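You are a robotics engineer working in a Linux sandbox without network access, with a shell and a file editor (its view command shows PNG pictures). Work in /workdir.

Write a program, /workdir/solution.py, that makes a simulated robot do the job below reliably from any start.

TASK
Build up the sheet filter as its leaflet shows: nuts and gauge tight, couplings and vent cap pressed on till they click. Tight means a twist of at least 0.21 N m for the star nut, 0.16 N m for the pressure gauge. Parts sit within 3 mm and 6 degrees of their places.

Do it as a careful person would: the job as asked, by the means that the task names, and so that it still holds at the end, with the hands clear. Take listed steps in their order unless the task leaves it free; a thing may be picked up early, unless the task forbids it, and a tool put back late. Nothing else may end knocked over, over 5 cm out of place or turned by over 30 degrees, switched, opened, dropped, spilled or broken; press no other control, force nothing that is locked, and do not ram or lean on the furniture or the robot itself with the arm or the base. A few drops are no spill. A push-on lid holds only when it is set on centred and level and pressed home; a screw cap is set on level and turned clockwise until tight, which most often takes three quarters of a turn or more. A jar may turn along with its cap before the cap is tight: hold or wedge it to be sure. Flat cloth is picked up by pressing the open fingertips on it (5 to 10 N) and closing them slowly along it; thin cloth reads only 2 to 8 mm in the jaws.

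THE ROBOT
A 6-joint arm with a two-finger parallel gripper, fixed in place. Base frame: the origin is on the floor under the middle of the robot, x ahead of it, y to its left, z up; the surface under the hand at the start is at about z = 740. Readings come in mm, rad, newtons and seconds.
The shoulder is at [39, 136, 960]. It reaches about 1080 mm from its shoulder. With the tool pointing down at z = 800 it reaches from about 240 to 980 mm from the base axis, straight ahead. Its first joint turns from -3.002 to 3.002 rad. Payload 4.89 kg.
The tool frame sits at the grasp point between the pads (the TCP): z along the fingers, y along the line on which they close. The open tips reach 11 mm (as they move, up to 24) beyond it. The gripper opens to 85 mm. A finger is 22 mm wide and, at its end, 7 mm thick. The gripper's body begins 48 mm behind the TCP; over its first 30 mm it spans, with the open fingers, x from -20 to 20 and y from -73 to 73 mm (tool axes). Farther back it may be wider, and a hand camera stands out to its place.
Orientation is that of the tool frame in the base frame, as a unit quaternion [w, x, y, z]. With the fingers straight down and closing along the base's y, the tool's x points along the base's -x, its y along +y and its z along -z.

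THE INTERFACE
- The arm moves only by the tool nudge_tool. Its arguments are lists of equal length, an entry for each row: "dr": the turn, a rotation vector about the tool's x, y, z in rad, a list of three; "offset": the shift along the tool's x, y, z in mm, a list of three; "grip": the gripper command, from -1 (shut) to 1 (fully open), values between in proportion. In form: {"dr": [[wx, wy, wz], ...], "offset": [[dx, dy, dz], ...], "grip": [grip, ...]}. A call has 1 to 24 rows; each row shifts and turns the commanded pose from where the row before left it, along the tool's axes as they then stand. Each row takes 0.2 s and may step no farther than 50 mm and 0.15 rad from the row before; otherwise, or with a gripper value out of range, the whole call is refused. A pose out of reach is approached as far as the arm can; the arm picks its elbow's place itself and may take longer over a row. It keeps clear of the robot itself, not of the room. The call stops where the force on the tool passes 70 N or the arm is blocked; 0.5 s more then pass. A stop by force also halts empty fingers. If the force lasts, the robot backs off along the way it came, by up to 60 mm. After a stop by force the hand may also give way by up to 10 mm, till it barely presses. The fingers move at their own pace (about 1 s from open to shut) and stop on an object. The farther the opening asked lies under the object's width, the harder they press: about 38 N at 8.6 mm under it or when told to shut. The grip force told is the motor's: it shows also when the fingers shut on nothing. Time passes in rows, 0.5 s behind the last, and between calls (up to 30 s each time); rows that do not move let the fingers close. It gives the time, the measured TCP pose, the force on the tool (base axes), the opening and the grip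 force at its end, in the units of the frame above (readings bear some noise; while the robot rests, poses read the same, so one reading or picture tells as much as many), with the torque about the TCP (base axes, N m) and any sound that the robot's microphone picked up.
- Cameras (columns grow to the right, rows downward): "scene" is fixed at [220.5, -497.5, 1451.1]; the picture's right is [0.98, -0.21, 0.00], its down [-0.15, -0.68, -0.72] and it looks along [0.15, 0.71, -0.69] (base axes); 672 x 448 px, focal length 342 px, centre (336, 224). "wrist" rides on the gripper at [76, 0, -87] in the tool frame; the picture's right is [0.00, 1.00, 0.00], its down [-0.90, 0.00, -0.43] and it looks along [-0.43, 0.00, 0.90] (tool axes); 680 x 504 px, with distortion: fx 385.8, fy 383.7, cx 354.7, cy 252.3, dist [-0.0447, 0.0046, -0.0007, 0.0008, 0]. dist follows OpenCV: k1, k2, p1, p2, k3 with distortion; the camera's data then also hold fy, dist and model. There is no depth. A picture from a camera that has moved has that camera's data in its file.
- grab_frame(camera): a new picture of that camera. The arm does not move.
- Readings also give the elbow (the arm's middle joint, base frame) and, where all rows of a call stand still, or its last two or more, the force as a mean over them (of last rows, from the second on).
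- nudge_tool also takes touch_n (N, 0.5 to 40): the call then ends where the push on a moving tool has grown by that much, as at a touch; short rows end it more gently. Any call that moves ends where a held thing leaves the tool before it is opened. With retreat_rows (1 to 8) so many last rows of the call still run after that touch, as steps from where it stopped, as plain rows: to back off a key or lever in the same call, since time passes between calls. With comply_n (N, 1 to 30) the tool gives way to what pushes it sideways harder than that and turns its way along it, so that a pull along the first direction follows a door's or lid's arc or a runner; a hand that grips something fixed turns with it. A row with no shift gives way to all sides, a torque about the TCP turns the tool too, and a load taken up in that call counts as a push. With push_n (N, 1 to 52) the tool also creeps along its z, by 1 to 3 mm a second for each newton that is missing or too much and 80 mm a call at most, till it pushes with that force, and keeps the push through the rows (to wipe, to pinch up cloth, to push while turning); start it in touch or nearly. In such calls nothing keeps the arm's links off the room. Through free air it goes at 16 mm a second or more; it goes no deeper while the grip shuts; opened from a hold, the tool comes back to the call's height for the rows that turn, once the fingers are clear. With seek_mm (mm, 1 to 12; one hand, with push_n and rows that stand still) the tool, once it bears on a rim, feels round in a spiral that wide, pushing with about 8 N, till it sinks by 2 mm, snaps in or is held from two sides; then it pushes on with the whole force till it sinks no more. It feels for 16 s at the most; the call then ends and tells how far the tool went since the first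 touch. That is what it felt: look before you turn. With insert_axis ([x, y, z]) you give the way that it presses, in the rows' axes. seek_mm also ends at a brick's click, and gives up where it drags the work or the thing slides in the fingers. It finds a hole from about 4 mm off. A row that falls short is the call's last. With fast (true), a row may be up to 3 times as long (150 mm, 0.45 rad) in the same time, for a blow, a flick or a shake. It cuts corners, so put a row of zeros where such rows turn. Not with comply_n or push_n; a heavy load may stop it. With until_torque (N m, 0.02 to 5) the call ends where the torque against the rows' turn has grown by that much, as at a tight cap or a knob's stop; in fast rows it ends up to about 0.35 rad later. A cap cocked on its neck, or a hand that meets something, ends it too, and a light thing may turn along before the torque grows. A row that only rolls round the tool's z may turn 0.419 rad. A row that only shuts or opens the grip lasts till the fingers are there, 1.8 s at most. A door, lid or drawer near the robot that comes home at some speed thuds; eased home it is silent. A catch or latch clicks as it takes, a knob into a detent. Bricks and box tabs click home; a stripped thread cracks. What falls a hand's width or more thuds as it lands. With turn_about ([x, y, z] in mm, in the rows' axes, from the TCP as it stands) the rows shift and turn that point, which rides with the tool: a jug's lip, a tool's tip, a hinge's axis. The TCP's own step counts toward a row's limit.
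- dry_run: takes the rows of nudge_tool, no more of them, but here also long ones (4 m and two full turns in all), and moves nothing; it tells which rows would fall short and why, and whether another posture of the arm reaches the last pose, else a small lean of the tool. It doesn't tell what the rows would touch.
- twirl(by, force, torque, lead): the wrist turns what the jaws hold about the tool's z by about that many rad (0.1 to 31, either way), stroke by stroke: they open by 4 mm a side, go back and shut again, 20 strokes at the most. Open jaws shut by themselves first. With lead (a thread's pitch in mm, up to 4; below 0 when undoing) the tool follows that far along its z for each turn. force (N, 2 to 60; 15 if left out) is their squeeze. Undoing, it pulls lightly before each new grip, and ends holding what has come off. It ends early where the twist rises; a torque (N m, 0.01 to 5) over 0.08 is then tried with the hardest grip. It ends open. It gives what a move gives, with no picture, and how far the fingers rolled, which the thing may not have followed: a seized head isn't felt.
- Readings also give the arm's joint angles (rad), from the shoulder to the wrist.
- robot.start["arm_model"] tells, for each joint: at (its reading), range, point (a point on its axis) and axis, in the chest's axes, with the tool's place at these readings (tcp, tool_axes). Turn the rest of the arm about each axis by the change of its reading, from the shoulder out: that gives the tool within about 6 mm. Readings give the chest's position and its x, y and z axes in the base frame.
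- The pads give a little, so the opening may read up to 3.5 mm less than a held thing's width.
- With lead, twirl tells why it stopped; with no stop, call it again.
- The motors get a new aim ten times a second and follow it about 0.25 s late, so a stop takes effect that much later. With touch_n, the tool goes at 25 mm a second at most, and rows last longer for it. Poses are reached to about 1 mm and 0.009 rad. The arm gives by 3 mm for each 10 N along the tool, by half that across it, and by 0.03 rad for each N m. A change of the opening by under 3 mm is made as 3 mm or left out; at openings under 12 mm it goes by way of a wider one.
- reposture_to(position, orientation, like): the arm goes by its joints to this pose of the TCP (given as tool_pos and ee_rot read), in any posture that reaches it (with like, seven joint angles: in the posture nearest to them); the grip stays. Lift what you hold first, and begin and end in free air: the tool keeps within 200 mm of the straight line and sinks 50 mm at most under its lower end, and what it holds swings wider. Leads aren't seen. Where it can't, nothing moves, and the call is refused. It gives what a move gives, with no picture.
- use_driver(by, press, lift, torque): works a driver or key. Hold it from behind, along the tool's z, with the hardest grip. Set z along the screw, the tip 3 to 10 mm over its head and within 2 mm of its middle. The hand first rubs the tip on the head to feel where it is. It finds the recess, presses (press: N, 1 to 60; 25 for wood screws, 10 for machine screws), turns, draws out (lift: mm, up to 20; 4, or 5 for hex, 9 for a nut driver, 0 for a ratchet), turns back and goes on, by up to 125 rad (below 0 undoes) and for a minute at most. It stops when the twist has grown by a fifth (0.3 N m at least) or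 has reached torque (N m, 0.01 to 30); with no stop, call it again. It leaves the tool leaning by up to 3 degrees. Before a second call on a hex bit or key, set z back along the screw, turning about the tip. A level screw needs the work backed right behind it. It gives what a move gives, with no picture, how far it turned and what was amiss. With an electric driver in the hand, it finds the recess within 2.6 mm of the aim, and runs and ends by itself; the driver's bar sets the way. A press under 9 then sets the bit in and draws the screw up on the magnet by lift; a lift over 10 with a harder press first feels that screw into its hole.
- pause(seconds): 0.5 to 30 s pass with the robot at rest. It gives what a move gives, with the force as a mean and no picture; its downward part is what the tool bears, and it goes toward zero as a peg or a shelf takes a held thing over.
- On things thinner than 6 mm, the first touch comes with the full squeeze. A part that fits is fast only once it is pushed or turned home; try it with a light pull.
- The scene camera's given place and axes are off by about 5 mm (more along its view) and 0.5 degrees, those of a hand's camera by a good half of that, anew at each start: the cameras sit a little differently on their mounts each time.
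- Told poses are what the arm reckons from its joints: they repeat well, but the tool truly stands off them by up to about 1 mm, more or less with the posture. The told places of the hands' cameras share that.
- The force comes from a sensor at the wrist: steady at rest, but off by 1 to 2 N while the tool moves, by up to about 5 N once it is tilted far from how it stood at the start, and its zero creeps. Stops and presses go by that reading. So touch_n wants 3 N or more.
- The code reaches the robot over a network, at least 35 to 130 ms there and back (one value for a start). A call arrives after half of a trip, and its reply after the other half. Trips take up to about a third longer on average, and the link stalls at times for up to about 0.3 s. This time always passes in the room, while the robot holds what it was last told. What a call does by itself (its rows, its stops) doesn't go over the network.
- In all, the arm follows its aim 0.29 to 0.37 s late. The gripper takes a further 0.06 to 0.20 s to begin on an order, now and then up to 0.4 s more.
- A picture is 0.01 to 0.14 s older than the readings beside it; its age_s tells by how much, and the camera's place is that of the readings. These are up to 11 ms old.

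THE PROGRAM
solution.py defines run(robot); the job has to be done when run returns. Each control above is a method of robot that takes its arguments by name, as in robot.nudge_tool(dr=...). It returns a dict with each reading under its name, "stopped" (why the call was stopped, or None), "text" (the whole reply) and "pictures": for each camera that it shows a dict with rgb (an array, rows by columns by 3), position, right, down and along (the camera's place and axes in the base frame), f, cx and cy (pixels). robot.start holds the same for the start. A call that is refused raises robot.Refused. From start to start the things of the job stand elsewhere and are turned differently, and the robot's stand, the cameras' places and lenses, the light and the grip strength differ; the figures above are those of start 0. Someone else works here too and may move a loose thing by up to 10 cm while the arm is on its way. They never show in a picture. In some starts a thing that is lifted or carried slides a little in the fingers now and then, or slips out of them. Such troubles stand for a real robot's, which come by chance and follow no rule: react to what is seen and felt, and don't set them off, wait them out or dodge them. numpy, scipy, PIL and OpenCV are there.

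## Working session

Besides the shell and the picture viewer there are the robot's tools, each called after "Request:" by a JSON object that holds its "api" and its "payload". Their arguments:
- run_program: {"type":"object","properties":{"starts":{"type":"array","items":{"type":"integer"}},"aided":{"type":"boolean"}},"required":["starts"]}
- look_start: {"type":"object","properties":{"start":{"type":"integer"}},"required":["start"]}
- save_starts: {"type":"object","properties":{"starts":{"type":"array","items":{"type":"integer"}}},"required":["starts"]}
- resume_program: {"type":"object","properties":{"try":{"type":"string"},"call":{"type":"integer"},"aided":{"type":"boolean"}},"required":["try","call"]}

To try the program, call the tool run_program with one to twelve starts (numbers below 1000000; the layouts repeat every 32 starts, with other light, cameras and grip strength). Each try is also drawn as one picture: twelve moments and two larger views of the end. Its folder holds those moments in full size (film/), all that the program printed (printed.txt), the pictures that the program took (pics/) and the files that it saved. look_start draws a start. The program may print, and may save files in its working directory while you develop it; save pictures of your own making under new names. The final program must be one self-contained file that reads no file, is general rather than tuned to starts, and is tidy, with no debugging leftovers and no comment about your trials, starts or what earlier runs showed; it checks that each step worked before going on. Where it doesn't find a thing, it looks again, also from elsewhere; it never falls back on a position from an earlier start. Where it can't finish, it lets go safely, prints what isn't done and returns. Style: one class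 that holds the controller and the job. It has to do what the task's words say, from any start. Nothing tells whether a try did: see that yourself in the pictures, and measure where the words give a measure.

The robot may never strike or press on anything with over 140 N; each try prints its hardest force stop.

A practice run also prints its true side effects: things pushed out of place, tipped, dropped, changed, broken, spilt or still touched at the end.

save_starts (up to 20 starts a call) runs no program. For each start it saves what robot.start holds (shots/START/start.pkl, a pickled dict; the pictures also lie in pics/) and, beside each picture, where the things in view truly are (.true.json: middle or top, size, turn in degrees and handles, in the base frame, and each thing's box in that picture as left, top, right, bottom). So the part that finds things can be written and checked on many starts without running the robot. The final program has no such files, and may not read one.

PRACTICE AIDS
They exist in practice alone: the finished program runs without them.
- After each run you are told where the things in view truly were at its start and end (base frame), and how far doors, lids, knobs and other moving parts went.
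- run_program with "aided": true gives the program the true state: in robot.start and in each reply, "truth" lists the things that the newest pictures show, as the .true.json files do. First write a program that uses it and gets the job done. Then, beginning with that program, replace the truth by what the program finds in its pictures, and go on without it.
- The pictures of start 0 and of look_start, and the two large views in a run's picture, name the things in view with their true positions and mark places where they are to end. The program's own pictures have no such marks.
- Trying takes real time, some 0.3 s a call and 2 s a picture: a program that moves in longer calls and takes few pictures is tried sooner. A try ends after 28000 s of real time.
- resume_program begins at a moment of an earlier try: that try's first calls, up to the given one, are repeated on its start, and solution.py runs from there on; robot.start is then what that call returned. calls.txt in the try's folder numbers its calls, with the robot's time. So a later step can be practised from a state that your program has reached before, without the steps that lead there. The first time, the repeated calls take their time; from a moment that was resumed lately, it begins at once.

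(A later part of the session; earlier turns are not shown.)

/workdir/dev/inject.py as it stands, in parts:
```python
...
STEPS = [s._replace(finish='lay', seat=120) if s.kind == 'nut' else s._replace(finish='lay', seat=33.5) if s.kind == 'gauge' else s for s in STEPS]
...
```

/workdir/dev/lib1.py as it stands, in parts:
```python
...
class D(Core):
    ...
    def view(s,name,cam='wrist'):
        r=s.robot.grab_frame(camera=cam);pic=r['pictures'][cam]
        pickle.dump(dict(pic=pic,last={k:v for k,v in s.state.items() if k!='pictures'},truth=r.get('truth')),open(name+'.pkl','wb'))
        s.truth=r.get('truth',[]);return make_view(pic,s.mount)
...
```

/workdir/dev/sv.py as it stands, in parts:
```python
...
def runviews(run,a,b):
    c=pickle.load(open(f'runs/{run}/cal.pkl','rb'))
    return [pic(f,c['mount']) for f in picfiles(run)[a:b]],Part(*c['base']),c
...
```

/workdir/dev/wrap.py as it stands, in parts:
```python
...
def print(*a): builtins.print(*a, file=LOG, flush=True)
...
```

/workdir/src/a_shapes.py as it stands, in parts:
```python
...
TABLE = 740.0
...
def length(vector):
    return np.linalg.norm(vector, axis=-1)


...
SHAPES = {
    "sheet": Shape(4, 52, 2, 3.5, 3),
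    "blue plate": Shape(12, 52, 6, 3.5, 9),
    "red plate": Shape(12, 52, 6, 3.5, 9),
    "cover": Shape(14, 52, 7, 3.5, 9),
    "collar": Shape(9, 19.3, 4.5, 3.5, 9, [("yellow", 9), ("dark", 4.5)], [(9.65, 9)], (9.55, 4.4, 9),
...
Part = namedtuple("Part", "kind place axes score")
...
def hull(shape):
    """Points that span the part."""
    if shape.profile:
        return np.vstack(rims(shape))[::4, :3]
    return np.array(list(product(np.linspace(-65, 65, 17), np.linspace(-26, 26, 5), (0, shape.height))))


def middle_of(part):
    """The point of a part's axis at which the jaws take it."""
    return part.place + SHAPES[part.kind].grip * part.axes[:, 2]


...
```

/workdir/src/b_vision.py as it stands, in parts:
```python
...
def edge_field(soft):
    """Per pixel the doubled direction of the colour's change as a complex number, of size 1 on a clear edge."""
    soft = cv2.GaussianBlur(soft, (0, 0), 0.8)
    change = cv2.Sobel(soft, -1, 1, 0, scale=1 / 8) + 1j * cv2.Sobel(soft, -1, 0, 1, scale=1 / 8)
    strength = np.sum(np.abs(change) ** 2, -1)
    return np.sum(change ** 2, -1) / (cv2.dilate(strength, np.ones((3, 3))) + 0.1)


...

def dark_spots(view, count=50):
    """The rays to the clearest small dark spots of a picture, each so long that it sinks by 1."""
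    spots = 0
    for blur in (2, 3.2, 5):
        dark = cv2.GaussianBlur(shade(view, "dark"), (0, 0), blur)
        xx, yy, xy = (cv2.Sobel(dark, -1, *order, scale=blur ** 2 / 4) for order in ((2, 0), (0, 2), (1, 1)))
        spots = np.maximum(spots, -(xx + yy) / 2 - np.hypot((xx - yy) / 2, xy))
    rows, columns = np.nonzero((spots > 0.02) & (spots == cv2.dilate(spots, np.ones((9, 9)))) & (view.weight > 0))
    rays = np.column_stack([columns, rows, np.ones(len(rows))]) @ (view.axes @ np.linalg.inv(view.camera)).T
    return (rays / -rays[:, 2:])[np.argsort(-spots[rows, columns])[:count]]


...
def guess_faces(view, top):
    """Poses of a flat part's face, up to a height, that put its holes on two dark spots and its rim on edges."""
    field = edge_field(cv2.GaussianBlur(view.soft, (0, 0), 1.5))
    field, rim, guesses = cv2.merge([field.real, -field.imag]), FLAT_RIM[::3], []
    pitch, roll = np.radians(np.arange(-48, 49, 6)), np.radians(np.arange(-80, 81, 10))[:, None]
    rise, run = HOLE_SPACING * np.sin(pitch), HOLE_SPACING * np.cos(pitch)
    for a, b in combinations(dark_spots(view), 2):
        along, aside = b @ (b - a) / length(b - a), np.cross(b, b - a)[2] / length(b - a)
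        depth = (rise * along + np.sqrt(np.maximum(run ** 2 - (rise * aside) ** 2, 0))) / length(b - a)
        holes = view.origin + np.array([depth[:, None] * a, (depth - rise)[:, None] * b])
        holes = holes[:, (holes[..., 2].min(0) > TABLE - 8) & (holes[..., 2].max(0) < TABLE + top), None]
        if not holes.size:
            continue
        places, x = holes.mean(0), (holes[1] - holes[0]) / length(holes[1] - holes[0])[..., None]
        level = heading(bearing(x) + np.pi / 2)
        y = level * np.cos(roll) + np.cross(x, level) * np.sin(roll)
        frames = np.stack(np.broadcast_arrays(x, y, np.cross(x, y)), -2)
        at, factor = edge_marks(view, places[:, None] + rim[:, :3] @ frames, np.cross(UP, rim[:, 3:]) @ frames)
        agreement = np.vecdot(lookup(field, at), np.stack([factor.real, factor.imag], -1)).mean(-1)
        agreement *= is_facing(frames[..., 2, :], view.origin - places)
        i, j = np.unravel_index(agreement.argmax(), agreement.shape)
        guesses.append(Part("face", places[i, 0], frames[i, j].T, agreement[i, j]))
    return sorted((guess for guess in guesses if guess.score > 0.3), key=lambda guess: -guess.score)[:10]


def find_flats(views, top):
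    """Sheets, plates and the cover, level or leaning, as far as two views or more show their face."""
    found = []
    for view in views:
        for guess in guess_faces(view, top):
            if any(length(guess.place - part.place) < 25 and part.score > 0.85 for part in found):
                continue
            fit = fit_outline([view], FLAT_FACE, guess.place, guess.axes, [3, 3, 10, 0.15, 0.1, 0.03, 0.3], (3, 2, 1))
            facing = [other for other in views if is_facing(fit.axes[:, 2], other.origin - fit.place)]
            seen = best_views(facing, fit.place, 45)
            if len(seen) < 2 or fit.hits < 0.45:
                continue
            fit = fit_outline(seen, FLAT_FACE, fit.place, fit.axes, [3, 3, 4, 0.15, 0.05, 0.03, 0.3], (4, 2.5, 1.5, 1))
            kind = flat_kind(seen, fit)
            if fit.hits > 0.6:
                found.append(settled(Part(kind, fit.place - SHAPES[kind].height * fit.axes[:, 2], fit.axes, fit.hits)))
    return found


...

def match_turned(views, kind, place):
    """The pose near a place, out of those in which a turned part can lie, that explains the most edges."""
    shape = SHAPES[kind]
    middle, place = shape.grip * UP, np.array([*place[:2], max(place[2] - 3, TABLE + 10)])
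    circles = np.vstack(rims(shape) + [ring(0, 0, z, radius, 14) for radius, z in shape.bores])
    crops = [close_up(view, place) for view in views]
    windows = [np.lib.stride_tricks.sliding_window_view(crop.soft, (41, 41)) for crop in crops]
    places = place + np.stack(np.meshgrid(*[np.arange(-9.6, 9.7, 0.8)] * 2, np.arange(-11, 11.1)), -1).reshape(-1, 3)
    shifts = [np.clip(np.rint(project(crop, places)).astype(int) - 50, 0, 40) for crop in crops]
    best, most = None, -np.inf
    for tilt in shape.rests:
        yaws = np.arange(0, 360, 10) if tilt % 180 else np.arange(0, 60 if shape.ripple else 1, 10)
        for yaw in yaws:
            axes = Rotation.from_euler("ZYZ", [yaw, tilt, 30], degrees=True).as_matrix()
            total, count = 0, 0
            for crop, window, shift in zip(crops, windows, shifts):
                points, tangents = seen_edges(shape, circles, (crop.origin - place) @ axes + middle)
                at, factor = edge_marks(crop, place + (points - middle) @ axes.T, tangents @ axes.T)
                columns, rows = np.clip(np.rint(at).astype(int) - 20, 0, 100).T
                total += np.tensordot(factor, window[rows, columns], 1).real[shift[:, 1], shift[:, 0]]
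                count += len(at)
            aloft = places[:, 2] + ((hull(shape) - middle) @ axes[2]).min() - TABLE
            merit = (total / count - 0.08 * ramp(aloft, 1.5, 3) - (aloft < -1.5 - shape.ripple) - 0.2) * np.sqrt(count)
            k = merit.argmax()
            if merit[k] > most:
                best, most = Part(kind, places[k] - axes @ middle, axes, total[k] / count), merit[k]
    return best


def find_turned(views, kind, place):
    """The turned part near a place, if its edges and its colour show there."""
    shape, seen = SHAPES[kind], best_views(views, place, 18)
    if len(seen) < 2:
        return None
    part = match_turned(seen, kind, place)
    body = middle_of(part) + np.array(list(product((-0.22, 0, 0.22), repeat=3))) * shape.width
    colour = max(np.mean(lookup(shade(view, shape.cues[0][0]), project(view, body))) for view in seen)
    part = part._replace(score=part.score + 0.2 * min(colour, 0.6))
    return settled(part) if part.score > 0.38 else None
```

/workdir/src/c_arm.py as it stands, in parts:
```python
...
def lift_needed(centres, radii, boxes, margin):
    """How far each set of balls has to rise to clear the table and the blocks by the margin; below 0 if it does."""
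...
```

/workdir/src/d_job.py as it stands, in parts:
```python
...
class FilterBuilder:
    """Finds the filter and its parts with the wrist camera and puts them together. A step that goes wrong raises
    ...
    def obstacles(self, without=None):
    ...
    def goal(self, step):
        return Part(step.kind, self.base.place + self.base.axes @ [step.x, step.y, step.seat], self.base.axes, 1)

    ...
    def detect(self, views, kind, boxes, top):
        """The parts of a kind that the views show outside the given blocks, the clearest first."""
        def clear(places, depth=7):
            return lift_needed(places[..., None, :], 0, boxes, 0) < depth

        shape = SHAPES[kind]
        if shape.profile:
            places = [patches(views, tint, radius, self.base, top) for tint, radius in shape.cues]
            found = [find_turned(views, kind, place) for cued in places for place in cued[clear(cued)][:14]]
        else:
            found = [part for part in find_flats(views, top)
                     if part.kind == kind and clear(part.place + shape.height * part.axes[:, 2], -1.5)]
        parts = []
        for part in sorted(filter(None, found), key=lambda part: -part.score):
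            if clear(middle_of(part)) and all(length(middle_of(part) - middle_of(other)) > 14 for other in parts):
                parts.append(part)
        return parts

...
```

```bash
cd /workdir && export OMP_NUM_THREADS=1 OPENBLAS_NUM_THREADS=1 && python - <<'EOF'
from dev.ed import *
sub(V,'def dark_spots(view, count=50):','def dark_spots(view, count=80):')
sub(V,'field = edge_field(cv2.GaussianBlur(view.soft, (0, 0), 1.5))','field = edge_field(cv2.GaussianBlur(view.soft, (0, 0), 3))')
sub(V,'np.arange(-80, 81, 10)','np.arange(-90, 91, 10)')
sub(V,'key=lambda guess: -guess.score)[:10]','key=lambda guess: -guess.score)[:8]')
sub(V,'[3, 3, 10, 0.15, 0.1, 0.03, 0.3], (3, 2, 1))','[5, 5, 15, 0.25, 0.15, 0.05, 0.3], (7, 5, 3, 2, 1))')
sub(V,'def match_turned(views, kind, place):','def match_turned(views, kind, place, floors):')
sub(V,'''    best, most = None, -np.inf
''','''    best, most, above_floor = None, -np.inf, -lift_needed(places[:, None], 0, floors, 0)
''')
sub(V,'aloft = places[:, 2] + ((hull(shape) - middle) @ axes[2]).min() - TABLE','aloft = above_floor + ((hull(shape) - middle) @ axes[2]).min()')
sub(V,'def find_turned(views, kind, place):','def find_turned(views, kind, place, boxes):')
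sub(V,'part = match_turned(seen, kind, place)','part = match_turned(seen, kind, place, [block for block in boxes if min(block[2:4]) > 5.5])')
sub(J,'find_turned(views, kind, place) for','find_turned(views, kind, place, boxes) for')
EOF
cat > dev/et.py <<'EOF'
from dev.sv import *
def calls(pref):
    for f in sorted(glob.glob(f'runs/{pref}*/cal.pkl')):
        d=os.path.dirname(f)[5:];n=0
        for l in open(f'runs/{d}/log.txt'):
            n+=l.startswith('STEP')
            m=re.match(r'  inspect\(<([a-z ]+) \[.*> (\d+) M[^)]*\) #\S+ pic(\d+)-(\d+) .*-> (.*)',l)
            if m and SHAPES[m[1]].profile and m[3]!=m[4] and 'sinf' in l:yield d,n,m[1],int(m[2]),int(m[3]),int(m[4]),m[5].strip()
for i,(d,n,kind,dist,a,b,old) in enumerate(calls(sys.argv[1])):
    if i%2!=int(sys.argv[2]) or len(sys.argv)>3 and kind not in sys.argv[3:]:continue
    V,B,c=runviews(d,a,b);f=FilterBuilder(R);f.base=B;f.leaflet=Part(*c['leaflet']);f.fitted=[f.goal(s) for s in STEPS[:n]]
    T=(c['truth'][a] or [])+(c['truth'][a+1] or [])
    if not T:continue
    F=f.detect(V,kind,f.obstacles(),144)
    print(d[4:],a,kind,dist,'old' if old else '-',*[f"| {((middle_of(p)-B.place)@B.axes).round()} t{np.degrees(np.arccos(p.axes[2,2].clip(-1,1))):.0f}/{(err(p,T)[1] or {}).get('tilt')} s{p.score:.2f} e{length(err(p,T)[0]):.1f}" for p in F],flush=True)
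EOF
(timeout 575 python -m dev.et 030 0 > dev/ef0.txt &  timeout 575 python -m dev.et 030 1 > dev/ef1.txt; wait); cat dev/ef0.txt dev/ef1.txt > dev/et.txt; wc -l dev/et.txt;  python - <<'EOF'
import re,collections
S=collections.defaultdict(list)
for l in open('/workdir/dev/et.txt'):
    kind=re.match(r'\S+ \d+ ([a-z ]+) ',l)[1]
    for p in l.split('|')[1:]:
        e=float(p.split(' e')[-1]);s=float(re.search(r' s(\S+)',p)[1]);S[kind,l.split('|')[0].split()[-2],e<6].append(s)
        if e>=6:print(l.split('|')[0][:34],p.strip())
for k in sorted(S):print(k,len(S[k]),sorted(S[k])[:8] if k[2] else sorted(S[k])[-8:])
EOF
```

```text
213 dev/et.txt
start1 304 nut 250 old  [109.  -2.  22.] t53/None s0.44 e1730.3
start1 304 nut 250 old  [76.  0. 16.] t53/None s0.41 e1730.3
start1 308 nut 120 old  [ 94. -70.  16.] t90/0 s0.47 e277.8
start1 308 nut 120 old  [ 46. -48.  16.] t90/0 s0.44 e328.4
start1 308 nut 120 old  [71. -8. 16.] t90/0 s0.38 e306.0
start1 312 nut 120 old  [ 88. -81.  16.] t90/0 s0.44 e275.2
start1 312 nut 120 old  [ 96. -29.  16.] t90/0 s0.40 e283.4
start1 316 nut 120 old  [ 94. -71.  16.] t90/0 s0.39 e277.5
start1 322 nut 120 old  [ 94. -71.  16.] t90/None s0.44 e1730.3
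start1 322 nut 120 old  [71.  4. 16.] t90/None s0.41 e1730.3
start1 326 nut 120 old  [ 94. -69.  16.] t90/None s0.41 e1730.3
start10 125 collar 250 old  [-118.  -52.    5.] t0/180 s0.39 e205.8
start10 142 nut 250 old  [ 52. -45.  16.] t53/0 s0.44 e53.5
start10 146 nut 120 old  [ 90. -21.  16.] t53/0 s0.40 e115.0
start10 153 nut 120 old  [-13.  35.  16.] t53/0 s0.43 e68.9
start10 348 gauge 120 old  [367. -30.  22.] t0/92 s0.39 e1138.2
start13 169 nut 120 old  [ 45. -42.  16.] t90/0 s0.45 e116.7
start13 169 nut 120 old  [ 94. -76.  16.] t90/0 s0.42 e84.9
start13 173 nut 120 old  [ 45. -41.  16.] t90/0 s0.46 e116.1
start13 173 nut 120 old  [ 94. -76.  16.] t90/0 s0.45 e84.9
start15 269 collar 250 old  [ 42. -91.  10.] t90/0 s0.39 e112.8
start18 147 collar 120 old  [-39. -44.  19.] t90/90 s0.39 e271.3
start18 197 collar 250 old  [ 79. -35.  10.] t90/0 s0.39 e7.9
start18 206 nut 120 old  [ 94. -72.  16.] t90/0 s0.43 e128.0
start18 210 nut 120 old  [ 94. -75.  16.] t90/0 s0.43 e128.2
start18 210 nut 120 old  [ 46. -50.  16.] t90/0 s0.43 e172.2
start18 214 nut 120 old  [ 94. -76.  16.] t90/0 s0.46 e129.0
start18 226 nut 120 old  [-4. 30. 16.] t53/0 s0.38 e227.7
start18 234 nut 120 old  [-15.  31.  16.] t90/0 s0.48 e241.8
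start18 234 nut 120 old  [28. 40. 16.] t90/0 s0.47 e201.2
start18 242 nut 250 old  [-81. -29.  68.] t53/0 s0.38 e303.9
start25 168 collar 120 old  [ 77. -73.  10.] t90/0 s0.46 e88.3
start25 177 collar 120 old  [-67. -72.  39.] t90/0 s0.42 e155.3
start25 185 collar 250 old  [ 73. -59.  10.] t90/0 s0.39 e116.7
start25 241 nut 250 old  [-59. -44.  39.] t53/0 s0.46 e153.2
start25 254 gauge 120 old  [ -76. -165.   19.] t54/64 s0.44 e7.7
start4 294 collar 120 old  [ 59. -61.  10.] t90/180 s0.38 e113.1
start4 298 collar 120 old  [ 80. -72.  10.] t90/180 s0.39 e122.9
start4 306 collar 120 old  [ 42. -53.  35.] t90/180 s0.40 e87.8
start4 306 collar 120 old  [-2. 41. 44.] t90/0 s0.39 e84.8
start4 318 collar 120 -  [-306. -136.   10.] t90/0 s0.52 e322.5
start4 355 nut 120 old  [ 94. -71.  16.] t90/0 s0.42 e232.1
start4 355 nut 120 old  [73.  5. 16.] t90/56 s0.39 e217.5
start9 125 collar 120 old  [ 20. -37.  10.] t90/0 s0.39 e72.5
start9 134 nut 120 old  [ 87. -76.  16.] t90/0 s0.44 e101.0
start9 134 nut 120 old  [ 87. -13. 107.] t90/0 s0.39 e115.3
start9 145 nut 120 old  [ -25. -203.   14.] t0/0 s0.40 e130.4
start1 306 nut 120 old  [ 94. -72.  16.] t90/0 s0.40 e277.4
start1 310 nut 120 old  [ 94. -72.  16.] t90/0 s0.49 e277.1
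start1 310 nut 120 old  [ 46. -46.  16.] t90/0 s0.44 e328.6
start1 314 nut 120 old  [ 32. -37.  16.] t90/0 s0.44 e336.0
start1 314 nut 120 old  [ 52. -41.  16.] t90/0 s0.44 e316.1
start1 318 nut 120 old  [75. -2. 16.] t53/None s0.43 e1730.3
start1 318 nut 120 old  [131. -47.  86.] t53/None s0.40 e1730.3
start1 324 nut 120 old  [86.  3. 16.] t90/None s0.44 e1730.3
start1 324 nut 120 old  [ 95. -76.  16.] t90/None s0.44 e1730.3
start10 123 collar 120 -  [-67. -73.  39.] t90/180 s0.39 e156.3
start10 123 collar 120 -  [-119.  -53.    5.] t0/180 s0.39 e207.0
start10 144 nut 120 old  [ 94. -74.  16.] t90/0 s0.44 e73.1
start10 151 nut 120 old  [-36.  41.  79.] t90/0 s0.45 e108.3
start10 346 gauge 250 old  [365. -27.  22.] t0/92 s0.38 e1136.7
start10 350 gauge 120 old  [359. -33.  19.] t54/92 s0.39 e1129.1
start13 167 nut 120 old  [ 86. -77.  16.] t90/0 s0.41 e85.7
start13 171 nut 120 old  [ 88. -78.  16.] t90/0 s0.39 e90.1
start13 175 nut 120 old  [ 94. -76.  16.] t90/0 s0.47 e84.3
start13 175 nut 120 old  [ 46. -42.  16.] t90/0 s0.41 e116.0
start13 192 nut 250 old  [-57. -47.  36.] t53/0 s0.41 e155.4
start13 192 nut 250 old  [-76. -42.  60.] t53/0 s0.38 e155.6
start13 200 nut 250 old  [-50. -46.  16.] t53/0 s0.40 e163.3
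start15 275 collar 250 old  [-71.  19.  10.] t90/0 s0.40 e153.0
start18 145 collar 250 old  [ 42. -91.  10.] t90/90 s0.39 e189.9
start18 149 collar 120 old  [-155.    9.   10.] t90/90 s0.44 e394.0
start18 153 collar 250 -  [-307.  -39.   10.] t90/90 s0.46 e538.5
start18 208 nut 120 old  [ 45. -46.  16.] t90/0 s0.43 e172.9
start18 208 nut 120 old  [ 94. -73.  16.] t90/0 s0.43 e127.9
start18 212 nut 120 old  [ 32. -42.  16.] t90/0 s0.44 e177.8
start18 216 nut 120 old  [ 94. -76.  16.] t90/0 s0.43 e128.5
start18 216 nut 120 old  [ 45. -47.  16.] t90/0 s0.42 e172.9
start18 220 nut 250 old  [-35. -46.  16.] t53/0 s0.46 e245.6
start18 224 nut 250 old  [  13. -153.   92.] t53/0 s0.48 e245.0
start18 224 nut 250 old  [  -7. -102.   16.] t53/0 s0.47 e230.2
start18 224 nut 250 old  [ -55. -101.   16.] t53/0 s0.46 e275.9
start18 224 nut 250 old  [  58. -104.   16.] t53/0 s0.45 e169.4
start18 224 nut 250 old  [ -24. -143.   80.] t53/0 s0.45 e268.7
start18 224 nut 250 old  [ -40. -100.   16.] t53/0 s0.45 e262.0
start18 228 nut 120 old  [-34.  27.  16.] t90/0 s0.42 e256.0
start18 228 nut 120 old  [-12.  30.  82.] t90/0 s0.41 e248.3
start18 228 nut 120 old  [28. 27. 16.] t90/0 s0.39 e196.9
start18 232 nut 250 old  [-30.  33.  46.] t90/0 s0.41 e255.6
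start25 187 collar 120 -  [65.  1. 68.] t90/0 s0.38 e42.3
start25 267 vent cap 120 old  [-28. -93.   8.] t90/0 s0.38 e117.6
start4 257 collar 120 old  [-14.  41.  10.] t90/90 s0.43 e154.8
start4 257 collar 120 old  [ 57. -64.  51.] t90/90 s0.41 e183.4
start4 261 collar 250 old  [-59. -70.  42.] t0/90 s0.40 e255.5
start4 292 collar 120 old  [-306. -136.   10.] t90/0 s0.55 e326.6
start4 292 collar 120 old  [ -5. -27.  10.] t90/0 s0.39 e96.7
start4 296 collar 120 old  [83. 13. 10.] t90/180 s0.39 e100.5
start4 300 collar 120 old  [ 77. -74.  10.] t90/180 s0.50 e123.1
start4 304 collar 250 old  [ 43. -51.  34.] t90/180 s0.48 e87.7
start4 304 collar 250 old  [ 76. -74.  10.] t90/180 s0.44 e123.0
start4 308 collar 120 old  [ 76. -72.  10.] t90/None s0.41 e1730.3
start4 353 nut 250 old  [112. -41.  84.] t53/0 s0.40 e226.6
start4 357 nut 120 old  [ 45. -43.  16.] t90/56 s0.47 e274.8
start4 357 nut 120 old  [ 94. -76.  16.] t90/0 s0.43 e232.0
start4 357 nut 120 old  [73.  2. 16.] t90/56 s0.38 e219.3
start9 110 collar 250 old  [-52. -75.  43.] t90/0 s0.42 e282.5
start9 110 collar 250 old  [-121. -208.   10.] t90/0 s0.40 e415.2
start9 114 collar 250 old  [ -0. 157.  10.] t90/0 s0.53 e207.8
start9 123 collar 120 old  [-19.  30. 102.] t90/0 s0.50 e77.5
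start9 123 collar 120 old  [ 73. -24.  10.] t90/0 s0.40 e76.9
start9 167 vent cap 250 old  [-100.  -27.   61.] t180/0 s0.41 e89.8
('blue coupling', '120', True) 8 [0.46, 0.47, 0.53, 0.57, 0.58, 0.6, 0.6, 0.68]
('collar', '120', False) 22 [0.42, 0.43, 0.44, 0.46, 0.5, 0.5, 0.52, 0.55]
('collar', '120', True) 25 [0.42, 0.46, 0.49, 0.49, 0.49, 0.49, 0.51, 0.56]
('collar', '250', False) 13 [0.4, 0.4, 0.4, 0.42, 0.44, 0.46, 0.48, 0.53]
('collar', '250', True) 7 [0.44, 0.54, 0.64, 0.68, 0.69, 0.69, 0.8]
('gauge', '120', False) 3 [0.39, 0.39, 0.44]
('gauge', '120', True) 8 [0.4, 0.45, 0.47, 0.5, 0.53, 0.53, 0.55, 0.55]
('gauge', '250', False) 1 [0.38]
('gauge', '250', True) 3 [0.4, 0.4, 0.41]
('nut', '120', False) 53 [0.46, 0.46, 0.47, 0.47, 0.47, 0.47, 0.48, 0.49]
('nut', '120', True) 31 [0.43, 0.43, 0.44, 0.46, 0.47, 0.48, 0.49, 0.51]
('nut', '250', False) 17 [0.45, 0.45, 0.45, 0.46, 0.46, 0.46, 0.47, 0.48]
('nut', '250', True) 5 [0.45, 0.5, 0.57, 0.6, 0.63]
('red coupling', '120', True) 3 [0.57, 0.59, 0.63]
('vent cap', '120', False) 1 [0.38]
('vent cap', '120', True) 14 [0.64, 0.65, 0.66, 0.66, 0.7, 0.74, 0.74, 0.74]
('vent cap', '250', False) 1 [0.41]
('vent cap', '250', True) 2 [0.71, 0.75]
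```

```bash
cd /workdir && ls && wc -l src/* && cat mk.sh && cat src/a_shapes.py
```

```text
dev
mk.sh
old
pics
runs
shots
solution.py
src
src_bak_029
start0
  143 src/a_shapes.py
  337 src/b_vision.py
  171 src/c_arm.py
  678 src/d_job.py
 1329 total
# mk.sh -> development build with tracing;  mk.sh inject -> with practice drops;  mk.sh final -> clean build
case "$1" in final) X="";; inject) X="dev/wrap.py dev/inject.py";; *) X="dev/wrap.py";; esac
cat src/[a-z]_*.py $X > solution.py
python -c "import ast;ast.parse(open('solution.py').read())" && wc solution.py
"""Builds up the sheet filter as its leaflet shows. Lengths are in mm, angles in rad."""
from collections import namedtuple
from contextlib import suppress
from itertools import combinations, product

import cv2
import numpy as np
from scipy.spatial.transform import Rotation

UP = np.array([0.0, 0.0, 1.0])
TABLE = 740.0


# ---------------------------------------------------------------- geometry

def turn(rotvec):
    return Rotation.from_rotvec(rotvec).as_matrix()


def rotvec(axes):
    return Rotation.from_matrix(axes).as_rotvec()


def heading(angle):
    return np.stack([np.cos(angle), np.sin(angle), np.zeros_like(angle)], -1)


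def bearing(vector):
    return np.arctan2(vector[..., 1], vector[..., 0])


def length(vector):
    return np.linalg.norm(vector, axis=-1)


def ramp(value, low, high):
    return np.clip((value - low) / (high - low), 0, 1)


def ring(x, y, z, radius, count=32, hole=False, ripple=0.0):
    """Points of a circle, or with ripple of a six-lobed star, each with the normal that leads off the face."""
    angle = (np.arange(count) + 0.5) * 2 * np.pi / count
    out = heading(angle - np.arctan2(6 * ripple * np.sin(6 * angle), radius))
    points = [x, y, z] + (radius - ripple * np.cos(6 * angle))[:, None] * heading(angle)
    return np.hstack([points, -out if hole else out])


def oblong(x, y, z, long, wide, gap=2.5):
    """Points of a rectangle, each with the normal that leads off the face."""
    rows = []
    for out, reach, side in zip(heading(np.arange(4) * np.pi / 2), [long, wide] * 2, [wide, long] * 2):
        for along in np.linspace(2 - side / 2, side / 2 - 2, round(side / gap)):
            rows.append([*([x, y, z] + out * reach / 2 + np.cross(UP, out) * along), *out])
    return np.array(rows)


# ---------------------------------------------------------------- the parts

# A part's frame has its origin in the middle of its foot and z up, as the part sits in the filter.
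# width, grip: how wide and at what height the jaws take it; bite: how far the tips go past that height;
# squeeze: how far under the width the jaws are sent; cues: (tint, radius) of the patches that give it away;
# profile: (radius, top) of each cylinder from the foot up; face: (outer radius, inner radius, height) of the edges
# seen from above; bores: (radius, height) of openings; rests: tilts in degrees in which it can lie.
Shape = namedtuple("Shape", "height width grip bite squeeze cues profile face bores rests ripple",
                   defaults=[(), (), (), (), (), 0])
COUPLING = Shape(44, 21, 11, 6, 9, (), [(10.4, 21), (3.3, 44)], (4.3, 3, 43.5), [(5, 0)], (0, 90))
SHAPES = {
    "sheet": Shape(4, 52, 2, 3.5, 3),
    "blue plate": Shape(12, 52, 6, 3.5, 9),
    "red plate": Shape(12, 52, 6, 3.5, 9),
    "cover": Shape(14, 52, 7, 3.5, 9),
    "collar": Shape(9, 19.3, 4.5, 3.5, 9, [("yellow", 9), ("dark", 4.5)], [(9.65, 9)], (9.55, 4.4, 9),
                    [(4.4, 0), (4.4, 9)], (0, 90)),
    "nut": Shape(20, 28.7, 14, 7, 9, [("black", 15), ("dark", 12)], [(9, 8), (14.8, 20)], (14, 3.8, 20),
                 [(4, 0), (4, 20)], (0, 53, 90, 180), 1.2),
    "gauge": Shape(30, 35.4, 22, 5, 9, [("white", 15)], [(7.5, 14), (17.7, 30)], (16.3, 1.45, 30),
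                   [(4, 0)], (0, 54, 90, 180)),
    "vent cap": Shape(18, 16, 9, 3.5, 6, [("yellow", 9)], [(8, 18)], (7.1, 0, 16), [(4, 0)], (0, 90, 180)),
    "blue coupling": COUPLING._replace(cues=[("blue", 11)]),
    "red coupling": COUPLING._replace(cues=[("red", 11)]),
}
FLAT_LENGTH, HOLE_SPACING = 130.0, 104.0
FLAT_RIM = oblong(0, 0, 0, FLAT_LENGTH, 52)
FLAT_FACE = np.vstack([FLAT_RIM, ring(52, 0, 0, 4.9, hole=True), ring(-52, 0, 0, 4.9, hole=True)])

# The filter's frame has its origin on the table between the rods, x from the red port's side to the blue one's,
# and y away from the manifold.
BASE_EDGES = np.vstack([oblong(0, -28, 7.2, 198, 147.3, 6), oblong(0, -74, 29.2, 147, 25, 6),
                        oblong(0, 0, 37.2, 128.8, 51, 6), ring(60, -74, 31, 12.5, 20), ring(-60, -74, 31, 12.5, 20)])
BASE_MARKS = np.vstack([ring(52, 0, 128, 3.3), ring(-52, 0, 128, 3.3), ring(60, -74, 44, 4.1, 20),
                        ring(-60, -74, 44, 4.1, 20), ring(0, -74, 39.4, 3, 12)])
BASE_BLOCKS = [(0, -28, 199, 149, 7.5), (0, 0, 129, 51, 38), (0, -74, 147, 25, 31), (0, -74, 8, 8, 40)] + [
    (side * x, *rest) for side in (1, -1) for x, *rest in (
        (52, 0, 8, 8, 128), (60, -74, 10, 10, 44), (42, -44, 7, 38, 20), (88, 34, 12, 12, 11), (88, -90, 12, 12, 11))]
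Part = namedtuple("Part", "kind place axes score")


def rims(shape):
    """The circles of a turned part, the top face's last."""
    rows, low = [], 0
    for radius, top in shape.profile:
        ripple = shape.ripple * (top == shape.height)
        rows += [ring(0, 0, z, radius, round(3.3 * radius), ripple=ripple) for z in (low, top)]
        low = top
    return rows


def top_face(shape, holes=True):
    """The edges that show from above."""
    if not shape.profile:
        return (FLAT_FACE if holes else FLAT_RIM) + [0, 0, shape.height, 0, 0, 0]
    outer, inner, z = shape.face
    return np.vstack([ring(0, 0, z, outer, 48, ripple=shape.ripple)] + [ring(0, 0, z, inner, 20, True)] * (holes and inner > 0))


def hull(shape):
    """Points that span the part."""
    if shape.profile:
        return np.vstack(rims(shape))[::4, :3]
    return np.array(list(product(np.linspace(-65, 65, 17), np.linspace(-26, 26, 5), (0, shape.height))))


def middle_of(part):
    """The point of a part's axis at which the jaws take it."""
    return part.place + SHAPES[part.kind].grip * part.axes[:, 2]


def in_hand(part, place, axes):
    """The part in the frame of a tool with that pose."""
    return part._replace(place=(part.place - place) @ axes, axes=axes.T @ part.axes)


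def levelled(part):
    """The part set level on the table."""
    return part._replace(place=np.array([*part.place[:2], TABLE]), axes=turn(UP * bearing(part.axes[:, 0])))


def settled(part):
    """The part as it must lie if it is nearly level, or nearly on the table."""
    if part.axes[2, 2] > 0.998:
        part = part._replace(axes=turn(UP * bearing(part.axes[:, 0])))
    aloft = part.place[2] + (hull(SHAPES[part.kind]) @ part.axes[2]).min() - TABLE
    return part._replace(place=part.place - aloft * UP) if aloft < 2.5 else part
```

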